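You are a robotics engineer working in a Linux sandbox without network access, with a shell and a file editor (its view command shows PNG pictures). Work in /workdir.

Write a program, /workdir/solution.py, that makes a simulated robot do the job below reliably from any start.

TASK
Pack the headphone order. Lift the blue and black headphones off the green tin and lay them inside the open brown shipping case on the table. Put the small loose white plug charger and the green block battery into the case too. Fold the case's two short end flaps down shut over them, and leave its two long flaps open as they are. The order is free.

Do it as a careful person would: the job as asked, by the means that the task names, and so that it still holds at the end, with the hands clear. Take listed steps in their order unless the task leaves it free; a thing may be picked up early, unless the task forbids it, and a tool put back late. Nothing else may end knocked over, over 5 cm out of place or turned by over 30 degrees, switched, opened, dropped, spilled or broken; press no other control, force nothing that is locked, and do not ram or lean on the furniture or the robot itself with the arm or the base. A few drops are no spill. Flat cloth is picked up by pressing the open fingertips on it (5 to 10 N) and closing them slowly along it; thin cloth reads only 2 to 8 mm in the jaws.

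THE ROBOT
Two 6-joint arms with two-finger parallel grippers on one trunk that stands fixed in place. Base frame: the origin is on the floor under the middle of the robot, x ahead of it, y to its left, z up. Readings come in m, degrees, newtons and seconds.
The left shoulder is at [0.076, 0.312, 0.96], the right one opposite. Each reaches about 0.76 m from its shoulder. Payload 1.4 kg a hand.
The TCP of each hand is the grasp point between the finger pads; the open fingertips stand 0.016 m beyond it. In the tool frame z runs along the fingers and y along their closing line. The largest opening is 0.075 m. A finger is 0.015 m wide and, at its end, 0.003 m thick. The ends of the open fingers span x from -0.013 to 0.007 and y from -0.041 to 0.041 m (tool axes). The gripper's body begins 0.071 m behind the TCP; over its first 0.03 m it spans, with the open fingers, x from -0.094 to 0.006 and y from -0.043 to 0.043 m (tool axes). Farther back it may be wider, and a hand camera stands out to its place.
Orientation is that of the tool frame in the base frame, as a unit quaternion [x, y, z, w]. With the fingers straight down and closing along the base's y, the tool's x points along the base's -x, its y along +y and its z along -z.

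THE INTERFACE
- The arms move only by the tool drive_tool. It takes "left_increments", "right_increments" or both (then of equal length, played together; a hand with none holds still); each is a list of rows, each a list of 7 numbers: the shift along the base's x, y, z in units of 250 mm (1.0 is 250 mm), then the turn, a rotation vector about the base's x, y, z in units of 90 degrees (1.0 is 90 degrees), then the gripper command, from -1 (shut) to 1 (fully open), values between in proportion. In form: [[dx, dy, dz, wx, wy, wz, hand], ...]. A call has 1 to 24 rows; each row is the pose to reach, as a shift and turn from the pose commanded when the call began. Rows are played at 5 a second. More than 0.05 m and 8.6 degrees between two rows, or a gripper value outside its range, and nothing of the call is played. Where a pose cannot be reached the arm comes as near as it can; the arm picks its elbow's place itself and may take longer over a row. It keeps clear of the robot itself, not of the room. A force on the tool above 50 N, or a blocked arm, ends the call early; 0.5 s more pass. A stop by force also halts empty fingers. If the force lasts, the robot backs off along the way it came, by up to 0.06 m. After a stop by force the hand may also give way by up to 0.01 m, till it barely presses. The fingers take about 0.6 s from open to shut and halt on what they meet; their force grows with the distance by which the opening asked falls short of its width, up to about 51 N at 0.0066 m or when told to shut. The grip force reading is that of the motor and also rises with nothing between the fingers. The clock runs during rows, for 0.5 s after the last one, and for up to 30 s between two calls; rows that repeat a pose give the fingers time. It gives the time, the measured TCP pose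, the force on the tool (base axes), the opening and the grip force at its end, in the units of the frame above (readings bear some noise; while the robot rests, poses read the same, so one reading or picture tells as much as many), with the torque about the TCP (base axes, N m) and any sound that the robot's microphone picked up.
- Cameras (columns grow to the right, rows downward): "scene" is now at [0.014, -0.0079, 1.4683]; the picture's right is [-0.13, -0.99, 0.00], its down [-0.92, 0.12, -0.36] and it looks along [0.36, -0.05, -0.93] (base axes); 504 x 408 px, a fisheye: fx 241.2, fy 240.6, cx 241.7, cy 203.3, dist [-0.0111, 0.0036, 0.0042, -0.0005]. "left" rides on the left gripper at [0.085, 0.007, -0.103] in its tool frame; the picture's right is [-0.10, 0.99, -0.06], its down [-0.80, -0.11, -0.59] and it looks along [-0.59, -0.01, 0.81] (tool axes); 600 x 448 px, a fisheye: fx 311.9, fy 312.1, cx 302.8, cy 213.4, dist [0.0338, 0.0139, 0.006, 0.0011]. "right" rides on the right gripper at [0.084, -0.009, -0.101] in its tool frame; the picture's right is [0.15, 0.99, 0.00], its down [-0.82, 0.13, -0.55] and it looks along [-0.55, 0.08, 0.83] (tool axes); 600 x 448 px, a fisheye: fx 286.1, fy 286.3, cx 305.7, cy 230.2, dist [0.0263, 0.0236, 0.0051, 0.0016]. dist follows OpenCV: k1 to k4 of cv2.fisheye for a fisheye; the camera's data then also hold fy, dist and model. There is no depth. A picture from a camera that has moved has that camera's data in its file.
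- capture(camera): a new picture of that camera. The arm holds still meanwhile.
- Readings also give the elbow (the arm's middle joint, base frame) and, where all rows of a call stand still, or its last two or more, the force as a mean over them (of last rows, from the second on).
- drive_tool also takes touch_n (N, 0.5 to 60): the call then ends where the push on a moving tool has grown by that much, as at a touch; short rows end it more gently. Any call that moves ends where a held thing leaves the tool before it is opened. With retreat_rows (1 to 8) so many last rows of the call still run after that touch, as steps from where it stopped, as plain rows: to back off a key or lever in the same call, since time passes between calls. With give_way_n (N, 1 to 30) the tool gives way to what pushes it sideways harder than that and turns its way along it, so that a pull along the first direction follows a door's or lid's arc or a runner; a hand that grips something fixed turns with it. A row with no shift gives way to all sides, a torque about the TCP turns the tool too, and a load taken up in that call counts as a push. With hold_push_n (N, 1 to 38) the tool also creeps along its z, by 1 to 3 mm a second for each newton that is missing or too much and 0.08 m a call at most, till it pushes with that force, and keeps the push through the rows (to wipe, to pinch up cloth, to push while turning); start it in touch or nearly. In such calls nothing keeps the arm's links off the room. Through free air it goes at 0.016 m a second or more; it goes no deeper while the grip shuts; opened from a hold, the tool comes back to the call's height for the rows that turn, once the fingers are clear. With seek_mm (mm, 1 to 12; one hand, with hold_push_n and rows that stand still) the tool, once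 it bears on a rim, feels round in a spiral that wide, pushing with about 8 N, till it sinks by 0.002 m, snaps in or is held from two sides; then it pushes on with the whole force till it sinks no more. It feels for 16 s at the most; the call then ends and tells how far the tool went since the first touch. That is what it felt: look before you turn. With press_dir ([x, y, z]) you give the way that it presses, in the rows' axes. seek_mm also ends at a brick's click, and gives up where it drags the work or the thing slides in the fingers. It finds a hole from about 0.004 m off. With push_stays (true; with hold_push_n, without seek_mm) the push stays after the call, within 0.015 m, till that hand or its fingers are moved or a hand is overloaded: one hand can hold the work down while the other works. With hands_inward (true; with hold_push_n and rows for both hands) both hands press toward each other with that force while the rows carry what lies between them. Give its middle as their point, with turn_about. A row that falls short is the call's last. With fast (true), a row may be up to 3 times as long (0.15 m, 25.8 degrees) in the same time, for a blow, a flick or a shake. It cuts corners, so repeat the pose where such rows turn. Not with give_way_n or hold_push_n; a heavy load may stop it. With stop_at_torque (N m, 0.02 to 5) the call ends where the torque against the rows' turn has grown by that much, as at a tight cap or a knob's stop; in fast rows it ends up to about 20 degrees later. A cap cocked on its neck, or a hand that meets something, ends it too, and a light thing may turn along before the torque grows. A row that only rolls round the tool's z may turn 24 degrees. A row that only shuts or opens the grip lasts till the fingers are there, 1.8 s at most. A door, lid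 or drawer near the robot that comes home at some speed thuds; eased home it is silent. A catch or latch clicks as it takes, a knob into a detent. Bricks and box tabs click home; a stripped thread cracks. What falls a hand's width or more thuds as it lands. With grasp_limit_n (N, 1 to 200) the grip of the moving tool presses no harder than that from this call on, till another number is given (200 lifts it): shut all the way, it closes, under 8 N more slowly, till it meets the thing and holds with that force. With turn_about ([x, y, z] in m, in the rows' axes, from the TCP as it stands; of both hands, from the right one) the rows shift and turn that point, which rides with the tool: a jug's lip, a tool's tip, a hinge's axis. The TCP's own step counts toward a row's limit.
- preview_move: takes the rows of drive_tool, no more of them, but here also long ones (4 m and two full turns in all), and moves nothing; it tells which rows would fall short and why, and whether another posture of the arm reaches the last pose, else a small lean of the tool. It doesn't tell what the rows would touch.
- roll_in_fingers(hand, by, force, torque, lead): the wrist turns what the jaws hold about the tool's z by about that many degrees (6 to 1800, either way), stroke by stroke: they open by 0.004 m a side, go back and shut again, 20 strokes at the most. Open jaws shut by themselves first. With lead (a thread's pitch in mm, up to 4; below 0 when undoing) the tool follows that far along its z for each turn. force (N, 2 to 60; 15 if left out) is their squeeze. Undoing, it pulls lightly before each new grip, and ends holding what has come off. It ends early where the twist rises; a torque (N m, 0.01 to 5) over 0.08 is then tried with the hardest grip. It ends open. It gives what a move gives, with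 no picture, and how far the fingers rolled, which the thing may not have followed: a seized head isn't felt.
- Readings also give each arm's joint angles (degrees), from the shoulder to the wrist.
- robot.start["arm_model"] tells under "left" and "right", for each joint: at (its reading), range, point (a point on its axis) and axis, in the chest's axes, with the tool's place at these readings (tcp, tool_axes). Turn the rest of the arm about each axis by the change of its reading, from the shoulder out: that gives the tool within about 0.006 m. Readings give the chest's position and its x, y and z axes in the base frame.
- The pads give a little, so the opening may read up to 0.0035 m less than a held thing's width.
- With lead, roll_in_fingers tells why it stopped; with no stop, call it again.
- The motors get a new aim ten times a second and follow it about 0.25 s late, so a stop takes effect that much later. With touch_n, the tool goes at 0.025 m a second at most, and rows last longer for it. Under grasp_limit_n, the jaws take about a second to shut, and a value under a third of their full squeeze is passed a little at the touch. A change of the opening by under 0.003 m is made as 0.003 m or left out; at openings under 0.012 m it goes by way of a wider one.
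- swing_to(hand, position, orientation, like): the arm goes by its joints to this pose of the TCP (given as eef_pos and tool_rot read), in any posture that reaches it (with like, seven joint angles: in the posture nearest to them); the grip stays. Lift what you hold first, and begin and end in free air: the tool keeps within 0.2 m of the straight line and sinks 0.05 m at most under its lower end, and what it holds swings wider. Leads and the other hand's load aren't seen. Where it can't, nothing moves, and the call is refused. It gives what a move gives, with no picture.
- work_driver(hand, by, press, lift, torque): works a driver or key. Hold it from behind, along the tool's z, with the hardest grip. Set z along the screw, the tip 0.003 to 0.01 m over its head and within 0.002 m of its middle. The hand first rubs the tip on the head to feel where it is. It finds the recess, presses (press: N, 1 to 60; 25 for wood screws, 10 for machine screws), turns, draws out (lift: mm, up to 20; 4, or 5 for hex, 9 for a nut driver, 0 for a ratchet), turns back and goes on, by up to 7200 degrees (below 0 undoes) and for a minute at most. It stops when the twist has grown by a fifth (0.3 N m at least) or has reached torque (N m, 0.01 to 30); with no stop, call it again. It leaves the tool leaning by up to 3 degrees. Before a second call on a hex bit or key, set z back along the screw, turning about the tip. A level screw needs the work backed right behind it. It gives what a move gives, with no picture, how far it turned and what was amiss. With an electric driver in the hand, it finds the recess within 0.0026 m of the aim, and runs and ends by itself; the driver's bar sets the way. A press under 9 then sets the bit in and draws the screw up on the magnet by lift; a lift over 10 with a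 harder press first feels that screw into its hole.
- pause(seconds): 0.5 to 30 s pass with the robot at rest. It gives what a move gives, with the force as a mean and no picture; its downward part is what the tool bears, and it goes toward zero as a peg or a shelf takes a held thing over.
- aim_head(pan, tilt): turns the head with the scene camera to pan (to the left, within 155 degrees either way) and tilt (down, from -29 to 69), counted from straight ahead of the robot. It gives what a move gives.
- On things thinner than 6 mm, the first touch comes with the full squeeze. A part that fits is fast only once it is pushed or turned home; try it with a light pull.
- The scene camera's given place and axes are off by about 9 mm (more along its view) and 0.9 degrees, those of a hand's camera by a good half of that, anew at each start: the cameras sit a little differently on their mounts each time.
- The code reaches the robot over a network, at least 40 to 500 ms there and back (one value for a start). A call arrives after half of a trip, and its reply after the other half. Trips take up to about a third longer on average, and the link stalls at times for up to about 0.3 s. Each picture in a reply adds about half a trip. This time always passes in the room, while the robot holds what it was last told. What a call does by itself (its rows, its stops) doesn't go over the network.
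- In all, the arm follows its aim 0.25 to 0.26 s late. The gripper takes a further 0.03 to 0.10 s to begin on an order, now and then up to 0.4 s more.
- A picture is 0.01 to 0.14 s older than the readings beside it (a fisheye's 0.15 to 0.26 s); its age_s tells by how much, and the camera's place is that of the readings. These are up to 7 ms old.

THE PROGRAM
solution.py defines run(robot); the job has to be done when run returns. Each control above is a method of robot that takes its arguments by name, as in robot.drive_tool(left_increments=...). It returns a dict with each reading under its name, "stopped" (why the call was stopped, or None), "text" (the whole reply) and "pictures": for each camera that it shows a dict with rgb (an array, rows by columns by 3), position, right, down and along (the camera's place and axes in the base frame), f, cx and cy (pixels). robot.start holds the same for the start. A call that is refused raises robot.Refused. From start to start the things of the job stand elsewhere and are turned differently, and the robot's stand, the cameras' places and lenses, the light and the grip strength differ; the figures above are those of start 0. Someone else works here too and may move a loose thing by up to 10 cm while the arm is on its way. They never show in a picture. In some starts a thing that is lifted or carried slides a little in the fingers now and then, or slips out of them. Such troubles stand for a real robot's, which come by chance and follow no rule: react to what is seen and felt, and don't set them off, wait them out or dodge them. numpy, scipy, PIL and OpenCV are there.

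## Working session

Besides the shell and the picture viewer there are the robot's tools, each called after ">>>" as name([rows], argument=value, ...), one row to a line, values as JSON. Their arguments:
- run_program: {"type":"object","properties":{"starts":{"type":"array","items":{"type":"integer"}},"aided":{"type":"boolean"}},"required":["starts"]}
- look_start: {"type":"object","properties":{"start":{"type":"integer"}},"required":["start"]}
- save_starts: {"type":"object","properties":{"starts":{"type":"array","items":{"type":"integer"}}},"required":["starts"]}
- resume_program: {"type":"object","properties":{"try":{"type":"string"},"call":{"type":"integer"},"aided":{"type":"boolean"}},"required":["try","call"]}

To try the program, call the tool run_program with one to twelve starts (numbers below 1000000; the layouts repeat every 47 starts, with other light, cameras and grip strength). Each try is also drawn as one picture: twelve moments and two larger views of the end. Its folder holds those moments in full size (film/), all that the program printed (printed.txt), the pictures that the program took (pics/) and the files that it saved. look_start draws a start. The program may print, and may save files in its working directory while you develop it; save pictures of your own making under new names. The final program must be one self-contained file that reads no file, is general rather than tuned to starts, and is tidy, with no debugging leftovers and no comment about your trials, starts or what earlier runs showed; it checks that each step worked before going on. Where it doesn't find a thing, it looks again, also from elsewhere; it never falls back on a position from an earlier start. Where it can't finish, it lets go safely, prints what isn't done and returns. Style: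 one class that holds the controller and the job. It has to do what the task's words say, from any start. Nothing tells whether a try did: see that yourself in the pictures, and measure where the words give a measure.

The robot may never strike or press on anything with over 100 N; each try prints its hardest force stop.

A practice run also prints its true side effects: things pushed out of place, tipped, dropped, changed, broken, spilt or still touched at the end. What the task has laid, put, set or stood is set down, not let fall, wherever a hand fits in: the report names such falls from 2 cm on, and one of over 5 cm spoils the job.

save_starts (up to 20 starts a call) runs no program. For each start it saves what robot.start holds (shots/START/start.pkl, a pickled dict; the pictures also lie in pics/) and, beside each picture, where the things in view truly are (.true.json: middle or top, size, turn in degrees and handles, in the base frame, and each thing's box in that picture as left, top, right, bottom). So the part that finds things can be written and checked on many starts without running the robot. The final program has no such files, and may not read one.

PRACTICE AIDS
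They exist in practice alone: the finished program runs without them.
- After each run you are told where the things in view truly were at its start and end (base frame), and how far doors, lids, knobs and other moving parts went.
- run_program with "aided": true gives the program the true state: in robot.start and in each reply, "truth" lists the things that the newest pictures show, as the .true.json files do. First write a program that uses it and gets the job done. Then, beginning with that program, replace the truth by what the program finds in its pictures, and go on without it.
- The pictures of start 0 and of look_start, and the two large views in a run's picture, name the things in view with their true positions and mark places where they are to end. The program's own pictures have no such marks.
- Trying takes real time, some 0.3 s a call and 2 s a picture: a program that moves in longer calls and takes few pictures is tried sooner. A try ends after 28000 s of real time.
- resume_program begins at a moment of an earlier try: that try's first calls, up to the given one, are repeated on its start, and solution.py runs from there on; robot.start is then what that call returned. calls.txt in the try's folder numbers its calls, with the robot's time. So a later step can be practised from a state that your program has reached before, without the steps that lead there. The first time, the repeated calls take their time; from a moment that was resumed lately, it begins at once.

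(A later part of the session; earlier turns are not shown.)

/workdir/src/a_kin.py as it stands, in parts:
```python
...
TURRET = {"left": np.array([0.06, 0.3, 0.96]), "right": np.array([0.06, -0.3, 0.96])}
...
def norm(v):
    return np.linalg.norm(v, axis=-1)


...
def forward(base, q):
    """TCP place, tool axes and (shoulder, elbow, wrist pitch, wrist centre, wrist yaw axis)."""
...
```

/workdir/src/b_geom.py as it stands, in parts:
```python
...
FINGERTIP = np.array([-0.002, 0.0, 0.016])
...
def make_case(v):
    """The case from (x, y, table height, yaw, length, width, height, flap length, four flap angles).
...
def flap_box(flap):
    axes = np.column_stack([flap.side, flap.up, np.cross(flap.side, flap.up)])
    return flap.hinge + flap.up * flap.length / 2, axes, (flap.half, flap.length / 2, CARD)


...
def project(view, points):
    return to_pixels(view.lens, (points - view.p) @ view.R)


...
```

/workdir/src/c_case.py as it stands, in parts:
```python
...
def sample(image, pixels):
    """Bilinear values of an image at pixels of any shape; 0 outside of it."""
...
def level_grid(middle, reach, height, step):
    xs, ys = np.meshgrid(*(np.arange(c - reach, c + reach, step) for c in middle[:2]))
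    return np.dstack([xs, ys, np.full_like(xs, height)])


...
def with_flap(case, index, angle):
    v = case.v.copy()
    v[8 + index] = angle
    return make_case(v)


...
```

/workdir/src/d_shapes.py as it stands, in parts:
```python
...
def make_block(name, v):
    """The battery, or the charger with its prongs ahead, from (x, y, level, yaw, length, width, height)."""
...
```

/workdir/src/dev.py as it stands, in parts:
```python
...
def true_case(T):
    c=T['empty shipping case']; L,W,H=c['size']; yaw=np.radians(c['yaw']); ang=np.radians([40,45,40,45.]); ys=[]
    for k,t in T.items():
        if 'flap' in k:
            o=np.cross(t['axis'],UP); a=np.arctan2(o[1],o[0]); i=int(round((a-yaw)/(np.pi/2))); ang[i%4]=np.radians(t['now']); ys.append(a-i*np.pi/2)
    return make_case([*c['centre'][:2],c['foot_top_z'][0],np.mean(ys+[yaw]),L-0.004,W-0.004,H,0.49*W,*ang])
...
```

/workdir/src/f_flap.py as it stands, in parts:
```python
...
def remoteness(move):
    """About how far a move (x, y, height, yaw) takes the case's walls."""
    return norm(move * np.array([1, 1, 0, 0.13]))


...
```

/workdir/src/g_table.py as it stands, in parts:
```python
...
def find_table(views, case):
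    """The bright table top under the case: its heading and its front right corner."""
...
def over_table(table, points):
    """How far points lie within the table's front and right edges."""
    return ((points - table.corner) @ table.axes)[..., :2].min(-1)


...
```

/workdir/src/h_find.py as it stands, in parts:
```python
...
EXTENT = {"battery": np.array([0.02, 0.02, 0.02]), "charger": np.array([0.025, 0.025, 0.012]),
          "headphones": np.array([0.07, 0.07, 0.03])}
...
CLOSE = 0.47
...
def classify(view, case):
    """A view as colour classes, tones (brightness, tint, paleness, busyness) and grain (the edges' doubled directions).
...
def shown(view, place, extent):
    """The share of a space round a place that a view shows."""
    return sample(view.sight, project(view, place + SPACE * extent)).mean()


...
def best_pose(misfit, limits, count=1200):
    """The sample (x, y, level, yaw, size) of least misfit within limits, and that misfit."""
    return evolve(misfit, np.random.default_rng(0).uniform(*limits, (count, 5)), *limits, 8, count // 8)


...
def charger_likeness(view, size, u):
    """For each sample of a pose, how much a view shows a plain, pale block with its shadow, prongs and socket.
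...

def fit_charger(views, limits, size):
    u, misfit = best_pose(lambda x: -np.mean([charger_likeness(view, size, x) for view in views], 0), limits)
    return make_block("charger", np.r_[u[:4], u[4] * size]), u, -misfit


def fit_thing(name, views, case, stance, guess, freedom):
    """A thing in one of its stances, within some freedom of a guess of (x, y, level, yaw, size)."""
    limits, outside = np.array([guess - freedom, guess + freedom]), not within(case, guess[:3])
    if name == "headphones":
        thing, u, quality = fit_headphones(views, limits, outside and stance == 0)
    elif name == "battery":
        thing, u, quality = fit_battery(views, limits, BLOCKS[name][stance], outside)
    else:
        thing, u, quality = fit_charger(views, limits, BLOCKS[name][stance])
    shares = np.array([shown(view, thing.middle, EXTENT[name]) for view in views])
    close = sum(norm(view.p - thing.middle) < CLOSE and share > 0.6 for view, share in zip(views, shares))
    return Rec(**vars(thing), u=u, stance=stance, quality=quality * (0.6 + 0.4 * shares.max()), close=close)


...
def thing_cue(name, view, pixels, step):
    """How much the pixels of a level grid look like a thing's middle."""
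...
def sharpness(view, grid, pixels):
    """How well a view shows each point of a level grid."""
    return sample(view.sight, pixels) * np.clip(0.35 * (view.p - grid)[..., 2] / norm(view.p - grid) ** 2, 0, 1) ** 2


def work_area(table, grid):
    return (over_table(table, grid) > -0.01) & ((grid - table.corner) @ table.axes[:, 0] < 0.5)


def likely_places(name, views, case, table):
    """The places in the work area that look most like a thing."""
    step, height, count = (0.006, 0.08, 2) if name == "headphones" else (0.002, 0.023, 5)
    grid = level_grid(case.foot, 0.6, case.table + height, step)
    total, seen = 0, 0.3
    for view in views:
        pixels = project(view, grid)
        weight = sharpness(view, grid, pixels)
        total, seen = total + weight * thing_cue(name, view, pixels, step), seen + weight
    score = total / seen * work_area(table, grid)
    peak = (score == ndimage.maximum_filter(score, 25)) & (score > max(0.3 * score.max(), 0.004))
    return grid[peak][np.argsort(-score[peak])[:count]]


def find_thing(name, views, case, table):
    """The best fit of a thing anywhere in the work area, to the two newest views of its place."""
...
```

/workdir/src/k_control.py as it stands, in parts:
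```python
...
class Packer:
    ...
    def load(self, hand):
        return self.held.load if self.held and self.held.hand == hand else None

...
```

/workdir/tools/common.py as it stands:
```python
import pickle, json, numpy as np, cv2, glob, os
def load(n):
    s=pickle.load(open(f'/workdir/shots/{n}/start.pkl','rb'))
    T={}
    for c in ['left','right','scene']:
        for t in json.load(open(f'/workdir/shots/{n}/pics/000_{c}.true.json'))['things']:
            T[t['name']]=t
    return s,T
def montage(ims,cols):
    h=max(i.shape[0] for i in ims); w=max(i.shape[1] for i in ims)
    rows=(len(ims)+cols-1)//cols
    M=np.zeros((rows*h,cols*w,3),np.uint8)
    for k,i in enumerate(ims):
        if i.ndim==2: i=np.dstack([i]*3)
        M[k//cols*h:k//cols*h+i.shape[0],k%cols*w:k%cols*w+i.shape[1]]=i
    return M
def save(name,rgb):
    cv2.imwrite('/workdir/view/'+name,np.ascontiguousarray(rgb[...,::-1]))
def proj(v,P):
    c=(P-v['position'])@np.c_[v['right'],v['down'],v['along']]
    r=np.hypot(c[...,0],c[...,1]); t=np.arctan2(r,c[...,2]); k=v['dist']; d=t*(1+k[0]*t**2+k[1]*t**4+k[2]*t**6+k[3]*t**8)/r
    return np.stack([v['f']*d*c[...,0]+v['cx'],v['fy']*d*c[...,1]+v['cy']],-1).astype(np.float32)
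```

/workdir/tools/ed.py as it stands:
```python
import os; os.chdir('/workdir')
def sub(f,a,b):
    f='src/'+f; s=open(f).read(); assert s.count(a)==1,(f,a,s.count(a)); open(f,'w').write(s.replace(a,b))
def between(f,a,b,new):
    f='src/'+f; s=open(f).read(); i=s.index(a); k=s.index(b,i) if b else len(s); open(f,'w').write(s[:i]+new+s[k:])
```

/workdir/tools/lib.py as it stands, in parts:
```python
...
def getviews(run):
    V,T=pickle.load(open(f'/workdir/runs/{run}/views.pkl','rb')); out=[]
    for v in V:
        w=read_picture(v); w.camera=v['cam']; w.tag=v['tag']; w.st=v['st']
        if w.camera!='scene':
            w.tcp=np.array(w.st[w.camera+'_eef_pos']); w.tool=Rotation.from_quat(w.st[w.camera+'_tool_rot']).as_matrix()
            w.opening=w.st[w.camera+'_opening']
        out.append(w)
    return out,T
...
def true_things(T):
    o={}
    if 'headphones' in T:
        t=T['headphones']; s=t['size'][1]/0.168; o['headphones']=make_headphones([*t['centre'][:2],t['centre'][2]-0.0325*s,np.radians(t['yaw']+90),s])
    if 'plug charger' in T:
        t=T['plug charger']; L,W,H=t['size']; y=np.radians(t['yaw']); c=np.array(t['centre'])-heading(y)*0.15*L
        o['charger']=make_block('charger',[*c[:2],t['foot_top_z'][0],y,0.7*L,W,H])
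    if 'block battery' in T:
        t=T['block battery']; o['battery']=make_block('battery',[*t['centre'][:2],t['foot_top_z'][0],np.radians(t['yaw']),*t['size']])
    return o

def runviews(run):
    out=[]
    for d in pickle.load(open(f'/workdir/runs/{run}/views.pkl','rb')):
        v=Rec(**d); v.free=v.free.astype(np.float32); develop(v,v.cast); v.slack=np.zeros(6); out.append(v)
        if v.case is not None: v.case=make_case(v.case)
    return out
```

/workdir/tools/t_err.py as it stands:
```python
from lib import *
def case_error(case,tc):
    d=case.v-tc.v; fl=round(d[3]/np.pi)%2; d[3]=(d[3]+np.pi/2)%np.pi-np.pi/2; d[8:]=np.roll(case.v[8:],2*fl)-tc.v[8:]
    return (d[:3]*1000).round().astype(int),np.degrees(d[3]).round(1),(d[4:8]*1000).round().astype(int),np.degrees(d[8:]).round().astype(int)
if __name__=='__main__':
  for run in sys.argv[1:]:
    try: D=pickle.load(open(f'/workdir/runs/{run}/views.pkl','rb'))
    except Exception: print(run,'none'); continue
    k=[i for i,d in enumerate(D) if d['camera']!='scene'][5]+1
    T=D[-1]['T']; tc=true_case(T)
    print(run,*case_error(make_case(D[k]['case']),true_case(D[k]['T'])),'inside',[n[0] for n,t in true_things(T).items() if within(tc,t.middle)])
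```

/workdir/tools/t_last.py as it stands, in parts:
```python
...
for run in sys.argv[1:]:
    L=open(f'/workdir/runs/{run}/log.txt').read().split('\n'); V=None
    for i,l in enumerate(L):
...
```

View /workdir/view/a.png

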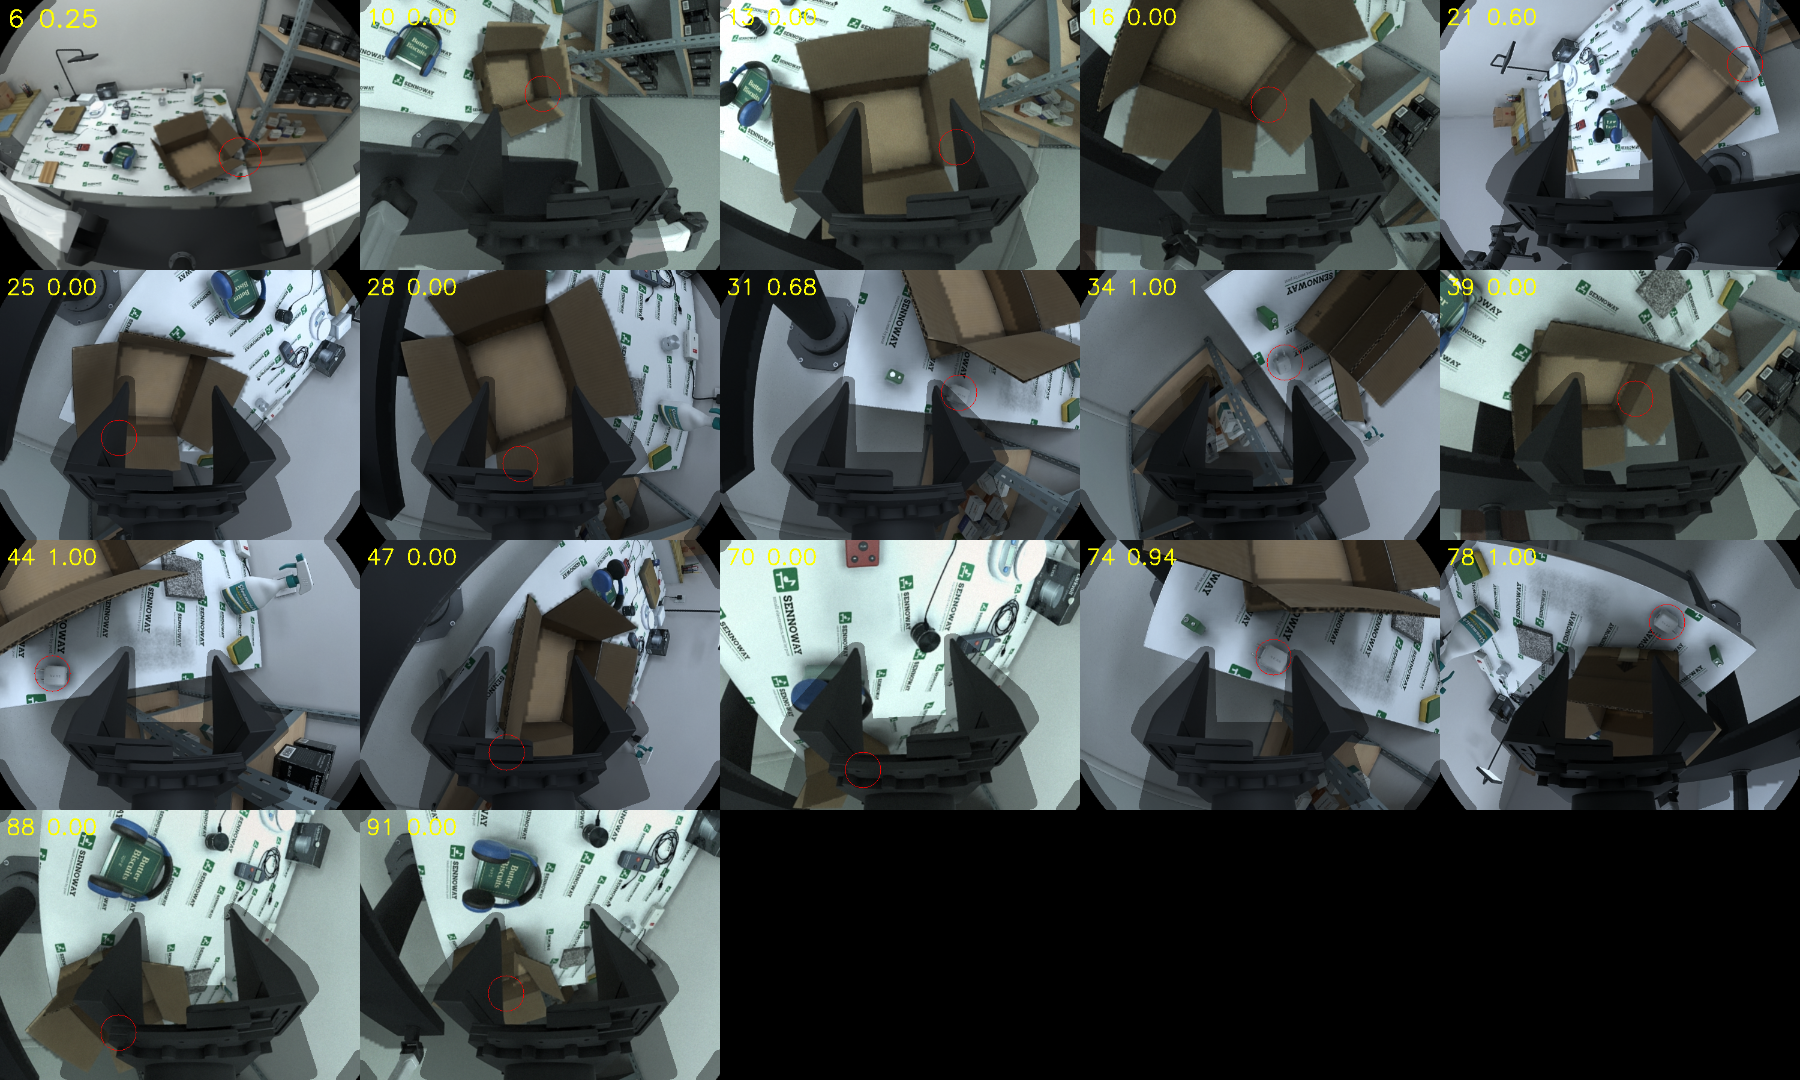

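```bash
cd /workdir && cat > tools/t_tmp.py <<'E'
from lib import *
V=runviews('014_start25')
P=np.array([0.479,-0.281,0.72]); case=V[9].case
table=find_table(V[:7],case); print('over',over_table(table,P),case.table)
C=[classify(v,case) for v in V[:22]]
grid=level_grid(P,0.08,case.table+0.023,0.002); ims=[]
for v,c in zip(V,C):
    px=project(c,grid); w=sharpness(c,grid,px)
    if w[30:50,30:50].max()>0.01:
        cue=thing_cue('charger',c,px,0.002); print(v.n,'w',w[40,40].round(2),'cue',cue[30:50,30:50].max().round(2))
        ims+= [cv2.resize(np.uint8(sample(v.rgb.astype(np.float32),px)),(240,240)),cv2.resize(np.uint8(np.dstack([np.clip(128+cue*300,0,255)]*3)),(240,240))]
for k in (9,11,21,22):
    L=likely_places('charger',C[max(0,k-14):k],case,table); print(k,L[:,:2].round(3).tolist())
    t=fit_thing('charger',[c for c in C[:k] if shown(c,P,EXTENT['charger'])>0.6][-2:],case,0,np.r_[P[:2],case.table,0,1.05],[0.019,0.019,0.002,3.5,0.17]); print(t.u,t.quality)
save('a.png',montage(ims,6))
E
python tools/t_tmp.py
```

```text
over 0.035355021643036263 0.7092408001476508
6 w 0.06 cue 0.15
21 w 0.0 cue 0.05
31 w 0.93 cue 0.36
34 w 0.37 cue 0.4
44 w 1.0 cue 0.32
59 w 0.0 cue -0.0
74 w 1.0 cue 0.35
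78 w 0.93 cue 0.71
9 [[0.63, 0.452], [0.278, 0.052], [0.548, 0.402], [0.5, -0.228], [0.382, 0.206]]
[ 0.474 -0.286  0.709  2.941  0.896] 0.3759355244182925
11 [[0.63, 0.452], [0.384, 0.218], [0.548, 0.402], [0.548, -0.206], [0.278, 0.048]]
[ 0.485 -0.283  0.708  0.457  0.995] 0.3207586114265897
21 [[0.62, 0.486], [0.266, 0.5], [0.724, 0.468], [0.268, 0.452], [0.734, 0.392]]
[ 0.482 -0.283  0.711  3.018  0.884] 0.6516718498924058
22 [[0.62, 0.486], [0.266, 0.498], [0.724, 0.468], [0.268, 0.452], [0.484, -0.282]]
[ 0.482 -0.283  0.711  3.018  0.884] 0.6516718498924058
```

View /workdir/view/a.png

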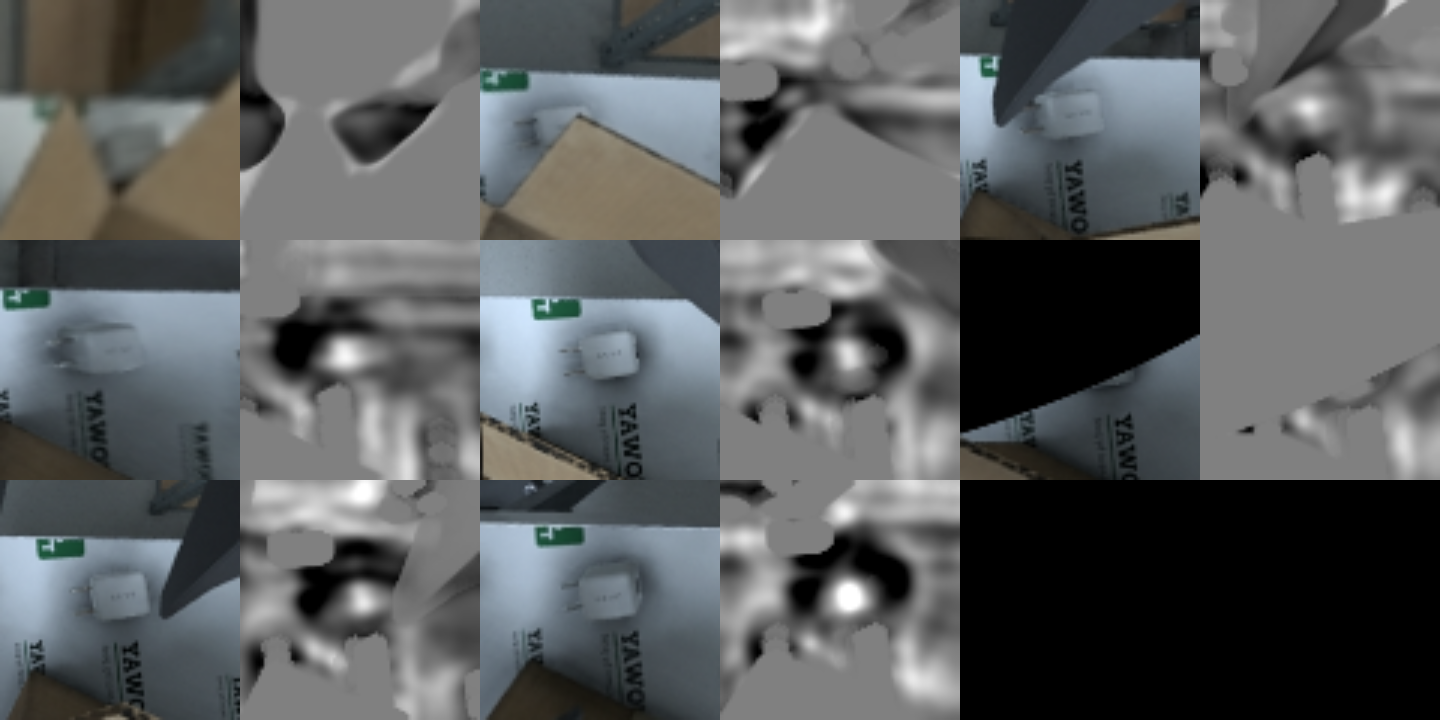

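```bash
cd /workdir && cat > tools/t_rank.py <<'E'
from lib import *
import re
def places(views,case,table,count):
    step=0.002; grid = level_grid(case.foot, 0.6, case.table + 0.023, step); total, seen = 0, 0.3
    for view in views:
        pixels = project(view, grid); weight = sharpness(view, grid, pixels)
        total, seen = total + weight * thing_cue('charger', view, pixels, step), seen + weight
    out=[]
    for prior in (1,np.exp(-(norm(grid-case.foot)/0.7)**2)):
        score = total / seen * work_area(table, grid)*prior
        peak = (score == ndimage.maximum_filter(score, 25)) & (score > 0.004)
        out.append(grid[peak][np.argsort(-score[peak])[:count]])
    return out
for run in sys.argv[1:]:
    try: V=runviews(run)
    except Exception: continue
    log=open(f'/workdir/runs/{run}/log.txt').read()
    i=log.index('> locate charger'); k=log.index('> locate headphones')
    n0=int(re.findall(r'#(\d+)',log[:i])[-1]); n1=int(re.findall(r'#(\d+)',log[:k])[-1])
    j=[i for i,v in enumerate(V) if v.camera!='scene'][5]+1
    case=V[j].case; table=find_table(V[:j],case)
    V=[v for v in V if v.n<=n1]; C=[classify(v,case) for v in V]
    if 'plug charger' not in V[-1].T: continue
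    P=true_things(V[-1].T)['charger'].middle
    first=[i for i,v in enumerate(V) if v.n<=n0][-1]
    good=[i for i,c in enumerate(C) if shown(c,P,EXTENT['charger'])>0.6 and norm(c.p-P)<CLOSE-0.02]
    if not good: print(run,'never seen'); continue
    m=max(first,good[0])+1
    A,B=places(C[:m],case,table,30)
    rank=lambda L:next((i for i,p in enumerate(L) if np.abs(p-P)[:2].max()<0.02),99)
    def fits(p):
        seen = [view for view in C[:m] if shown(view, p, EXTENT['charger']) > 0.6]
        seen = sorted(seen, key=lambda view: norm(view.p - p) < CLOSE - 0.02)[-2:]
        if not seen: return [0,0,0]
        f=lambda vs:fit_thing('charger',vs,case,0,np.r_[p[:2],case.table,0,1.05],[0.019,0.019,0.002,3.5,0.17]).quality
        s=[f([v]) for v in seen]
        return [f(seen),np.mean(s),max(s)]
    F=np.array([fits(p) for p in B[:10] if norm((p-P)[:2])>0.04])
    print(run,'looks',len(V)-first-1,'needless',len(V)-m,'rank',rank(A),rank(B),'true',np.round(fits(P),2),'false',F.max(0).round(2),flush=True)
E
ls -d runs/01[0-4]_start* | sed 's|runs/||' > /tmp/rl; split -n r/2 /tmp/rl /tmp/rl_; (python tools/t_rank.py $(cat /tmp/rl_aa) > /tmp/o1 2>&1 &  python tools/t_rank.py $(cat /tmp/rl_ab) > /tmp/o2 2>&1; wait); cat /tmp/o1 /tmp/o2
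```

```text
010_start30 looks 14 needless 14 rank 0 0 true [0.68 0.88 0.99] false [0.27 0.37 0.4 ]
010_start40 looks 1 needless 1 rank 0 0 true [0.81 0.77 1.08] false [0.26 0.36 0.51]
010_start44 looks 7 needless 7 rank 4 2 true [0.81 0.97 1.06] false [0.31 0.38 0.51]
011_start10 looks 0 needless 0 rank 0 0 true [1.01 1.09 1.17] false [0.47 0.47 0.47]
011_start12 looks 1 needless 1 rank 0 1 true [0.47 0.65 0.95] false [0.23 0.36 0.44]
011_start14 looks 0 needless 0 rank 0 0 true [0.98 1.11 1.25] false [0.28 0.41 0.45]
010_start39 looks 3 needless 3 rank 0 0 true [0.33 0.43 0.55] false [0.22 0.29 0.4 ]
010_start41 looks 1 needless 1 rank 0 0 true [0.41 0.88 1.08] false [0.42 0.42 0.42]
010_start46 looks 12 needless 12 rank 99 99 true [0.97 0.97 0.97] false [0.31 0.31 0.4 ]
011_start11 looks 0 needless 0 rank 0 0 true [0.79 0.9  1.  ] false [0.17 0.28 0.33]
011_start2 looks 7 needless 4 rank 0 0 true [0.49 0.65 0.72] false [0.38 0.38 0.38]
011_start6 looks 0 needless 0 rank 0 0 true [0.96 1.07 1.11] false [0.32 0.37 0.44]
011_start9 looks 5 needless 4 rank 0 0 true [0.56 0.84 0.99] false [0.28 0.45 0.47]
012_start15 looks 10 needless 10 rank 4 3 true [0.54 0.71 0.77] false [0.3  0.36 0.4 ]
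012_start17 looks 2 needless 2 rank 0 0 true [0.85 0.93 1.05] false [0.53 0.56 0.57]
012_start9 looks 2 needless 1 rank 0 0 true [0.56 0.85 1.05] false [0.28 0.47 0.48]
013_start19 looks 2 needless 2 rank 0 0 true [0.67 0.81 0.9 ] false [0.29 0.29 0.38]
013_start21 looks 1 needless 1 rank 0 0 true [0.45 0.68 0.89] false [0.42 0.42 0.42]
013_start23 looks 0 needless 0 rank 0 0 true [0.73 1.03 1.18] false [0.38 0.45 0.47]
014_start25 looks 13 needless 13 rank 6 3 true [0.33 0.41 0.53] false [0.3  0.48 0.53]
014_start27 looks 1 needless 1 rank 0 0 true [0.73 0.9  0.91] false [0.42 0.42 0.42]
014_start29 looks 1 needless 1 rank 0 0 true [0.44 0.84 0.92] false [0.36 0.36 0.38]
```

```bash
cd /workdir && python - <<'E'
exec(open('/workdir/tools/ed.py').read())
between('h_find.py','def fit_charger','def fit_thing','''def fit_charger(views, limits, size):
    """The charger as the clearest view shows it, refitted within a little of that to each view."""
    def fit(view, bounds, count):
        return best_pose(lambda x: -charger_likeness(view, size, x), bounds, count)

    lead = min((fit(view, limits, 1000) for view in views), key=lambda found: found[1])[0]
    near = np.clip(lead + np.outer([-1, 1], [0.012, 0.012, 0.002, 0.15, 0.03]), *(limits + [[-0.005], [0.005]]))
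    poses, misfits = zip(*(fit(view, near, 400) for view in views))
    u = np.average(poses, 0, np.maximum(np.negative(misfits), 0.05) ** 2)
    return make_block("charger", np.r_[u[:4], u[4] * size]), u, -np.mean(misfits)


''')
sub('h_find.py','(0.002, 0.023, 5)','(0.002, 0.023, 10)')
sub('h_find.py','score = total / seen * work_area(table, grid)','score = total / seen * work_area(table, grid) * np.exp(-(norm(grid - case.foot) / 0.7) ** 2)')
E
cat > tools/t_rank.py <<'E'
from lib import *
import re
for run in sys.argv[1:]:
    try: D=pickle.load(open(f'/workdir/runs/{run}/views.pkl','rb'))
    except Exception: continue
    log=open(f'/workdir/runs/{run}/log.txt').read()
    if '> locate headphones' not in log: continue
    i=log.index('> locate charger'); k=log.index('> locate headphones')
    n0=int(re.findall(r'#(\d+)',log[:i])[-1]); n1=int(re.findall(r'#(\d+)',log[:k])[-1])
    V=runviews(run,n1+8)
    j=[i for i,v in enumerate(V) if v.camera!='scene'][5]+1
    case=V[j].case; table=find_table(V[:j],case)
    V=[v for v in V if v.n<=n1]; C=[classify(v,case) for v in V]
    if 'plug charger' not in V[-1].T: continue
    tr=true_things(V[-1].T)['charger']; P=tr.middle
    first=[i for i,v in enumerate(V) if v.n<=n0][-1]
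    good=[i for i,c in enumerate(C) if shown(c,P,EXTENT['charger'])>0.6 and norm(c.p-P)<CLOSE-0.02]
    if not good: print(run,'never seen'); continue
    m=max(first,good[0])+1
    B=likely_places('charger',C[:m],case,table)
    rank=next((i for i,p in enumerate(B) if np.abs(p-P)[:2].max()<0.02),99)
    def fits(p):
        seen = [view for view in C[:m] if shown(view, p, EXTENT['charger']) > 0.6]
        seen = sorted(seen, key=lambda view: norm(view.p - p) < CLOSE - 0.02)[-2:]
        return fit_thing('charger',seen,case,0,np.r_[p[:2],case.table,0,1.05],[0.019,0.019,0.002,3.5,0.17]) if seen else Rec(quality=0,close=0)
    F=[fits(p) for p in B if norm((p-P)[:2])>0.04]; t0=time.time(); t=find_thing('charger',C[:m],case,table); t0=time.time()-t0
    m=len(C); e=fits(P)
    print(run,'rank',rank,'depth %.2f'%((P-table.corner)@table.axes[:,0]),'found %.2f'%t.quality,t.close,((t.middle-P)*1000).round()[:2],'false %.2f %.2f'%(max(f.quality for f in F),max(f.quality*(f.close>1) for f in F)),'end %.2f'%e.quality,((e.middle-P)*1000).round()[:2],round(np.degrees((e.v[3]-tr.v[3]+np.pi)%(2*np.pi)-np.pi)),'%.1fs'%t0,flush=True)
E
sed -i 's/^def runviews(run):/def runviews(run,upto=1e9):/; s/^        v=Rec(\*\*d); v.free=v.free.astype/        if d["n"]>upto: break\n&/' tools/lib.py
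(python tools/t_rank.py $(cat /tmp/rl_aa) > /tmp/o1 2>&1 &  python tools/t_rank.py $(cat /tmp/rl_ab) > /tmp/o2 2>&1; wait); cat /tmp/o1 /tmp/o2
```

```text
010_start30 rank 0 depth 0.20 found 0.87 2 [-5. -6.] false 0.42 0.42 end 0.38 [ 20. -18.] -178 3.3s
010_start40 rank 0 depth 0.22 found 0.81 2 [-3.  0.] false 0.30 0.25 end 1.12 [-3. -0.] 0 3.2s
010_start44 rank 2 depth 0.12 found 0.98 2 [-4. -1.] false 0.32 0.32 end 1.01 [-3. -2.] -1 2.9s
011_start10 rank 0 depth 0.12 found 1.09 2 [-2. -1.] false 0.49 0.00 end 1.08 [-3. -2.] -1 2.9s
011_start12 rank 1 depth 0.15 found 0.66 1 [-3. -2.] false 0.34 0.00 end 1.00 [-2. -2.] 0 2.7s
011_start14 rank 0 depth 0.06 found 1.17 2 [-4. -3.] false 0.36 0.36 end 1.17 [-4. -3.] -1 3.4s
011_start16 rank 99 depth 0.20 found 0.53 1 [ 281. -204.] false 0.37 0.34 end 0.08 [-12.  19.] 82 3.6s
011_start4 rank 0 depth 0.17 found 0.58 1 [-9. -7.] false 0.25 0.00 end 0.70 [-8. -7.] -1 2.3s
011_start8 rank 0 depth 0.07 found 0.99 2 [-1.  1.] false 0.40 0.39 end 1.05 [-1.  4.] 0 3.1s
012_start13 rank 3 depth 0.21 found 0.88 1 [-0. -2.] false 0.35 0.35 end 1.02 [-4. -0.] 0 2.9s
012_start16 rank 0 depth 0.11 found 0.91 2 [-7. -1.] false 0.64 0.33 end 0.93 [-8. -1.] 0 2.8s
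012_start44 rank 2 depth 0.12 found 1.02 2 [-5. -1.] false 0.39 0.39 end 1.01 [-6. -1.] -1 3.0s
013_start18 rank 0 depth 0.17 found 1.01 2 [-4.  4.] false 0.38 0.13 end 0.98 [-8.  1.] -2 2.9s
013_start20 rank 0 depth 0.24 found 0.80 2 [-8.  1.] false 0.38 0.30 end 0.85 [-8. -3.] -3 3.2s
013_start22 rank 0 depth 0.25 found 0.72 1 [-6.  2.] false 0.41 0.41 end 1.01 [-7. -1.] 0 3.1s
014_start24 rank 0 depth 0.15 found 0.93 2 [-4. -0.] false 0.50 0.50 end 0.92 [-4. -1.] 0 3.1s
014_start26 rank 0 depth 0.18 found 0.58 1 [-2. -0.] false 0.38 0.35 end 1.00 [-3. -3.] 0 3.2s
014_start28 rank 0 depth 0.15 found 1.10 2 [-6. -5.] false 0.48 0.35 end 0.90 [-5. -4.] -2 2.4s
010_start39 rank 0 depth 0.10 found 0.46 1 [1. 1.] false 0.27 0.00 end 1.13 [-5. -2.] 0 2.8s
010_start41 rank 0 depth 0.13 found 0.89 1 [-2. -0.] false 0.48 0.00 end 1.01 [-3. -2.] 1 2.9s
010_start46 rank 99 depth 0.23 found 0.72 1 [ -4. -15.] false 0.32 0.15 end 0.87 [-3. -6.] 4 2.4s
011_start11 rank 0 depth 0.12 found 0.93 2 [-5. -0.] false 0.22 0.13 end 0.93 [-6. -0.] -2 3.1s
011_start2 rank 0 depth 0.19 found 0.55 1 [-1. 17.] false 0.39 0.38 end 0.87 [ 3. 11.] 1 2.7s
011_start6 rank 0 depth 0.08 found 1.06 2 [-8. -2.] false 0.39 0.00 end 1.07 [-8. -3.] 1 2.7s
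011_start9 rank 0 depth 0.31 found 0.77 1 [-4. -9.] false 0.42 0.23 end 1.24 [ 0. -1.] -1 2.9s
012_start15 rank 3 depth 0.23 found 0.66 2 [-21.  -6.] false 0.35 0.00 end 0.56 [-5. -4.] -1 2.8s
012_start17 rank 0 depth 0.03 found 0.85 1 [-1.  1.] false 0.54 0.36 end 1.00 [-3.  3.] 0 2.9s
012_start9 rank 0 depth 0.31 found 0.83 1 [-6. -8.] false 0.41 0.27 end 1.01 [-10.  -2.] 1 2.8s
013_start19 rank 0 depth 0.11 found 0.80 2 [-2.  4.] false 0.29 0.28 end 1.04 [ 0. -1.] 0 2.8s
013_start21 rank 0 depth 0.06 found 0.55 1 [-3. -1.] false 0.52 0.00 end 1.01 [-1.  1.] 0 2.8s
013_start23 rank 0 depth 0.08 found 1.01 2 [-10.  -6.] false 0.46 0.27 end 1.06 [-9. -5.] -2 3.0s
014_start25 rank 3 depth 0.21 found 0.38 1 [-6. -6.] false 0.34 0.34 end 0.83 [ 2. -1.] -1 3.1s
014_start27 rank 0 depth 0.23 found 0.91 2 [ 1. -2.] false 0.42 0.35 end 0.81 [ 0. -4.] 0 2.9s
014_start29 rank 0 depth 0.13 found 0.67 2 [-3. -1.] false 0.37 0.37 end 0.79 [-3. -4.] 180 3.0s
```

```bash
cd /workdir && n=$(grep -n "^> fold" runs/014_start26/log.txt | head -1 | cut -d: -f1); tail -n +$n runs/014_start26/log.txt | grep -E '^(> (fold|stroke|tow|return_case|bring)|! |< best_tow|> approach)|capture' | grep -v capture | cut -c1-200; python - <<'E'
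import sys; sys.path.insert(0,'/workdir/tools')
from lib import *
from t_err import case_error
D=pickle.load(open('/workdir/runs/014_start26/views.pkl','rb'))
for a,b in zip(D,D[1:]):
    if a['camera']=='scene' and a['n']>100:
        tc=true_case(a['T']); print(a['n'],tc.v[[0,1]],np.degrees(tc.v[[3,8,9,10,11]]).round(),'est',b['case'][:2],np.degrees(b['case'][[3,8,9,10,11]]).round())
E
```

```text
> fold 0
> stroke 0
> approach right [ 0.02   1.22   0.662  0.132  0.899 -0.665] 0.035
> stroke 0
> approach right [ 0.029  1.163  0.747  0.266  1.123 -0.344] 0.035
> stroke 0
> approach right [0.089 1.25  0.755 0.417 1.2   1.096] 0.035
> stroke 0
> approach right [0.18  1.027 0.941 0.965 1.021 0.73 ] 0.035
> stroke 0
> approach right [0.335 1.026 0.953 1.019 1.02  0.814] 0.035
! fold a flap does not shut
> fold 0
> stroke 0
> approach left [-0.474  0.514  1.573  0.891  0.012  0.014] 0.035
> return_case
> tow [ 0.575 -0.037  0.732 -0.141]
< best_tow {hand=left index=2 cost=0.203 u=[-0.067  0.076  0.444  0.411  0.556]} 0.3s
> approach left [ 0.577  0.043  2.297  1.062 -0.549 -0.293] 0.050
> fold 2
> stroke 2
> approach left [-1.158  0.49   2.298 -0.943  0.926 -0.274] 0.035
113 [ 0.574 -0.039] [172.  23.  45.  10.  45.] est [ 0.577 -0.038] [-8.  7. 46. 24. 46.]
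117 [ 0.574 -0.039] [172.  23.  45.  10.  45.] est [ 0.577 -0.038] [-8.  7. 46. 24. 46.]
162 [ 0.574 -0.039] [172.  23.  45.  10.  45.] est [ 0.577 -0.038] [-8.  7. 46. 24. 46.]
173 [ 0.574 -0.039] [172.  23.  45.  10.  45.] est [ 0.577 -0.038] [-8.  7. 46. 24. 46.]
198 [ 0.574 -0.039] [172.  23.  45.  10.  45.] est [ 0.577 -0.038] [-8.  7. 46. 24. 46.]
210 [ 0.574 -0.039] [172.  23.  45.  10.  45.] est [ 0.577 -0.038] [-8.  7. 46. 24. 46.]
227 [ 0.576 -0.039] [172.  23.  45.  10.  45.] est [ 0.577 -0.038] [ -8. -90.  46.  24.  46.]
239 [0.53  0.005] [166.  23.  50.   8.  45.] est [0.532 0.004] [-14.   6.  46.  23.  46.]
242 [0.53  0.005] [166.  23.  50.   8.  45.] est [0.532 0.004] [-14. -90.  46.  23.  46.]
256 [0.481 0.053] [158.  23.  50.   7.  45.] est [0.484 0.053] [-22.   6.  47.  24.  49.]
259 [0.481 0.053] [158.  23.  50.   7.  45.] est [0.484 0.053] [-22. -90.  47.  24.  49.]
269 [0.409 0.103] [151.  23.  50.   5.  46.] est [0.412 0.103] [-29.   3.  47.  24.  49.]
272 [0.409 0.103] [151.  23.  50.   5.  46.] est [0.412 0.103] [-29. -90.  47.  24.  49.]
281 [0.351 0.151] [148.  24.  50.   4.  46.] est [0.356 0.15 ] [-32.   1.  48.  24.  50.]
284 [0.351 0.151] [148.  24.  50.   4.  46.] est [0.356 0.15 ] [-32. -90.  48.  24.  50.]
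295 [0.354 0.154] [150.  24.  50. -81.  46.] est [0.359 0.153] [-30. -82.  48.  24.  50.]
298 [0.354 0.154] [150.  24.  50. -81.  46.] est [0.359 0.153] [-30. -82.  48.  24.  50.]
302 [0.354 0.154] [150.  24.  50. -81.  46.] est [0.359 0.153] [-30. -90.  48.  24.  50.]
311 [0.354 0.154] [150.  24.  50. -90.  46.] est [0.359 0.153] [-30. -90.  48.  24.  50.]
315 [0.354 0.154] [150.  24.  50. -90.  46.] est [ 0.575 -0.037] [ -8. -90.  48.  32.  50.]
328 [ 0.572 -0.043] [171.  31.  50. -90.  46.] est [ 0.575 -0.042] [ -9. -90.  48.  32.  50.]
332 [ 0.572 -0.043] [171.  31.  50. -90.  46.] est [ 0.575 -0.042] [ -9. -90.  48. -90.  50.]
```

```bash
cd /workdir && cat > tools/t_strokes.py <<'E'
from lib import *
import re
for run in sys.argv[1:]:
    try: D=pickle.load(open(f'/workdir/runs/{run}/views.pkl','rb'))
    except Exception: continue
    log=open(f'/workdir/runs/{run}/log.txt').read()
    for part in log.split('> stroke ')[1:]:
        index=int(part[0]); part=re.split(r'> return_case|> fold',part)[0]
        m=list(re.finditer(r'> approach (\w+) \[([^\]]*)\] 0.035',part))
        if not m: continue
        m=m[-1]; hand=m[1]; q=np.array(m[2].split(),float); ns=[int(x) for x in re.findall(r'#(\d+) capture scene',part[m.end():])][:2]
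        if len(ns)<2: continue
        a,b=[next(d for d in D if d['n']==n) for n in ns]
        case=make_case(a['case']); A,B=true_case(a['T']),true_case(b['T']); fl=round((case.yaw-A.yaw)/np.pi)%2; j=(index+2*fl)%4
        p,R,_=forward(TURRET[hand]+a['cal'][hand][6:9],q); f=case.flaps[index]; ax=flap_box(with_flap(case,index,f.angle+0.15).flaps[index])[1]
        dv=B.v[:4]-A.v[:4]; dv[3]=(dv[3]+np.pi)%(2*np.pi)-np.pi
        print(run,hand[0],'r%.2f'%norm(f.hinge[:2]),'ang %d->%d'%(np.degrees(A.v[8+j]),np.degrees(B.v[8+j])),'tip',((p+R@FINGERTIP-f.hinge)@ax*1000).round().astype(int),'len',int(f.length*1000),'z',(R[:,2]@ax).round(1),'slid',int(remoteness(dv)*1000))
E
python tools/t_strokes.py $(cat /tmp/rl) | awk '{print $NF, $0}' | sort -rn | cut -d' ' -f2- | head -42; python tools/t_strokes.py $(cat /tmp/rl) | wc -l
```

```text
014_start26 r r0.61 ang 7->5 tip [-57  74   7] len 110 z [ 0.9 -0.3 -0.1] slid 89
014_start26 r r0.54 ang 5->3 tip [-72  78   5] len 110 z [ 0.7 -0.6 -0.3] slid 75
014_start26 r r0.67 ang 7->7 tip [-83  86  16] len 110 z [ 1.  -0.2  0.2] slid 70
014_start26 r r0.72 ang 9->7 tip [-92  91  26] len 110 z [ 0.9 -0.1  0.5] slid 65
012_start13 r r0.67 ang 16->-14 tip [-69  75   7] len 107 z [ 1.  -0.  -0.2] slid 40
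010_start39 r r0.77 ang 21->-90 tip [-71  78   4] len 124 z [ 0.7 -0.3 -0.6] slid 27
012_start13 r r0.64 ang -14->-90 tip [-51  77   5] len 107 z [ 0.8 -0.4 -0.5] slid 9
014_start26 r r0.48 ang 3->-81 tip [-47  77   4] len 110 z [ 0.6 -0.6 -0.5] slid 5
013_start21 r r0.61 ang 15->-90 tip [-87  91  16] len 110 z [ 0.9 -0.1  0.3] slid 3
012_start44 l r0.70 ang -56->-90 tip [-96 102   6] len 133 z [ 0.5 -0.8 -0.3] slid 3
010_start39 l r0.64 ang 17->-90 tip [48 77  5] len 124 z [-0.4 -0.8 -0.5] slid 3
011_start4 l r0.64 ang -62->-90 tip [75 81  3] len 111 z [-0.5 -0.5 -0.7] slid 2
011_start12 r r0.67 ang 35->-45 tip [-85  74  10] len 119 z [ 1.  -0.  -0.1] slid 2
013_start20 r r0.61 ang 54->-88 tip [-70  73   8] len 103 z [ 1.  -0.2 -0.1] slid 1
013_start18 r r0.60 ang 56->-90 tip [-76  74  15] len 107 z [0.9 0.3 0.1] slid 1
013_start18 l r0.44 ang 29->-90 tip [-3 77  4] len 107 z [ 0.1 -0.7 -0.7] slid 1
012_start9 r r0.68 ang 55->-90 tip [-92  89   9] len 129 z [ 1.  -0.2 -0.2] slid 1
012_start16 r r0.57 ang 29->-90 tip [81 85  5] len 122 z [ 0.7 -0.4 -0.6] slid 1
012_start15 l r0.64 ang 24->-90 tip [84 87 19] len 105 z [-0.9  0.   0.5] slid 1
011_start14 l r0.58 ang 52->-90 tip [92 87  7] len 134 z [-0.9 -0.4 -0.2] slid 1
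011_start12 r r0.67 ang -45->-90 tip [-72  88   6] len 119 z [ 0.7 -0.6 -0.4] slid 1
011_start12 r r0.47 ang 27->-90 tip [45 86  3] len 119 z [-0.2 -0.6 -0.7] slid 1
014_start29 r r0.57 ang 37->-89 tip [-71  76   6] len 107 z [ 0.4 -0.9 -0.2] slid 0
014_start29 l r0.47 ang 17->-90 tip [-54  77   3] len 107 z [-0.3 -0.6 -0.8] slid 0
014_start28 r r0.60 ang 14->-90 tip [-73  78   5] len 111 z [ 0.6 -0.7 -0.3] slid 0
014_start28 l r0.46 ang 38->-90 tip [-72  82   5] len 111 z [-0.  -0.9 -0.5] slid 0
014_start27 r r0.41 ang 39->-90 tip [61 78  6] len 113 z [ 0.5 -0.8 -0.3] slid 0
014_start27 l r0.44 ang 33->-90 tip [71 78  5] len 113 z [-0.1 -0.9 -0.4] slid 0
014_start26 l r0.49 ang -81->-90 tip [-2 79  3] len 110 z [ 0.  -0.4 -0.9] slid 0
014_start26 l r0.44 ang 31->-90 tip [60 78  4] len 110 z [ 0.1 -0.8 -0.6] slid 0
014_start24 r r0.50 ang 49->-90 tip [-76  79   6] len 112 z [ 0.1 -1.  -0.2] slid 0
014_start24 l r0.48 ang 51->-90 tip [-73  79   6] len 112 z [-0.5 -0.8 -0.4] slid 0
013_start23 r r0.69 ang 49->-66 tip [-78  74   9] len 109 z [ 1.   0.  -0.1] slid 0
013_start23 r r0.69 ang -66->-90 tip [-72  78   4] len 109 z [ 0.5 -0.5 -0.7] slid 0
013_start23 l r0.46 ang 42->-90 tip [57 81  5] len 109 z [ 0.  -0.9 -0.4] slid 0
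013_start22 r r0.62 ang 14->-90 tip [-56  77   4] len 107 z [ 0.7 -0.4 -0.6] slid 0
013_start22 l r0.56 ang 18->-90 tip [-70  77   3] len 107 z [-0.4 -0.5 -0.8] slid 0
013_start22 l r0.56 ang -90->-90 tip [71 77  2] len 107 z [-0.1  0.1 -1. ] slid 0
013_start21 l r0.50 ang 35->-90 tip [30 79  4] len 110 z [ 0.5 -0.7 -0.6] slid 0
013_start20 r r0.39 ang 24->-90 tip [39 74  5] len 103 z [-0.5 -0.7 -0.4] slid 0
013_start19 r r0.47 ang 57->-90 tip [100 106   6] len 138 z [ 0.5 -0.8 -0.3] slid 0
013_start19 l r0.56 ang 24->-90 tip [-82  80   5] len 138 z [-0.5 -0.8 -0.4] slid 0
75
```

```bash
cd /workdir && cat tools/t_plan.py; cat tools/common.py | head -50
```

```text
from lib import *
def best(case,th,k,tin,kept):
    t=th[k]; boxes=case_boxes(case)+TRUNK[:1]+[b for j,x in th.items() if j!=k for b in x.boxes]; ps=[]
    for h in HANDS:
        for g in t.grips:
            for f in (0,np.pi):
                p=plan_transfer(TURRET[h],t,g,g.across+f,case,boxes,[table_box(case.table),tin],kept); p.hand=h; ps.append(p)
    return min(ps,key=lambda p:p.cost)
for n in map(int,sys.argv[1:]):
    s,T=load(n); case=true_case(T); th=true_things(T); tin=tin_box(th['headphones']); o=f'{n:2d}'; t0=time.time()
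    ph=best(case,th,'headphones',tin,[]); o+=' %5.1f'%ph.cost
    for k in list(th)[::-1]:
        p=best(case,th,k,tin,ph.laid.boxes if k!='headphones' else [])
        if p.cost>1e5: o+=' | none'; continue
        th[k]=p.laid; d=np.degrees(p.u)
        o+=' | %s %s %4.1f (%.1f) t%3d l%3d w%3d s%2d'%(k[0],p.hand[0],p.cost,p.taken,d[0],d[1],d[2],norm(d[8:]))
    print(o,'%.1fs'%(time.time()-t0),flush=True)
import pickle, json, numpy as np, cv2, glob, os
def load(n):
    s=pickle.load(open(f'/workdir/shots/{n}/start.pkl','rb'))
    T={}
    for c in ['left','right','scene']:
        for t in json.load(open(f'/workdir/shots/{n}/pics/000_{c}.true.json'))['things']:
            T[t['name']]=t
    return s,T
def montage(ims,cols):
    h=max(i.shape[0] for i in ims); w=max(i.shape[1] for i in ims)
    rows=(len(ims)+cols-1)//cols
    M=np.zeros((rows*h,cols*w,3),np.uint8)
    for k,i in enumerate(ims):
        if i.ndim==2: i=np.dstack([i]*3)
        M[k//cols*h:k//cols*h+i.shape[0],k%cols*w:k%cols*w+i.shape[1]]=i
    return M
def save(name,rgb):
    cv2.imwrite('/workdir/view/'+name,np.ascontiguousarray(rgb[...,::-1]))
def proj(v,P):
    c=(P-v['position'])@np.c_[v['right'],v['down'],v['along']]
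    r=np.hypot(c[...,0],c[...,1]); t=np.arctan2(r,c[...,2]); k=v['dist']; d=t*(1+k[0]*t**2+k[1]*t**4+k[2]*t**6+k[3]*t**8)/r
    return np.stack([v['f']*d*c[...,0]+v['cx'],v['fy']*d*c[...,1]+v['cy']],-1).astype(np.float32)
```

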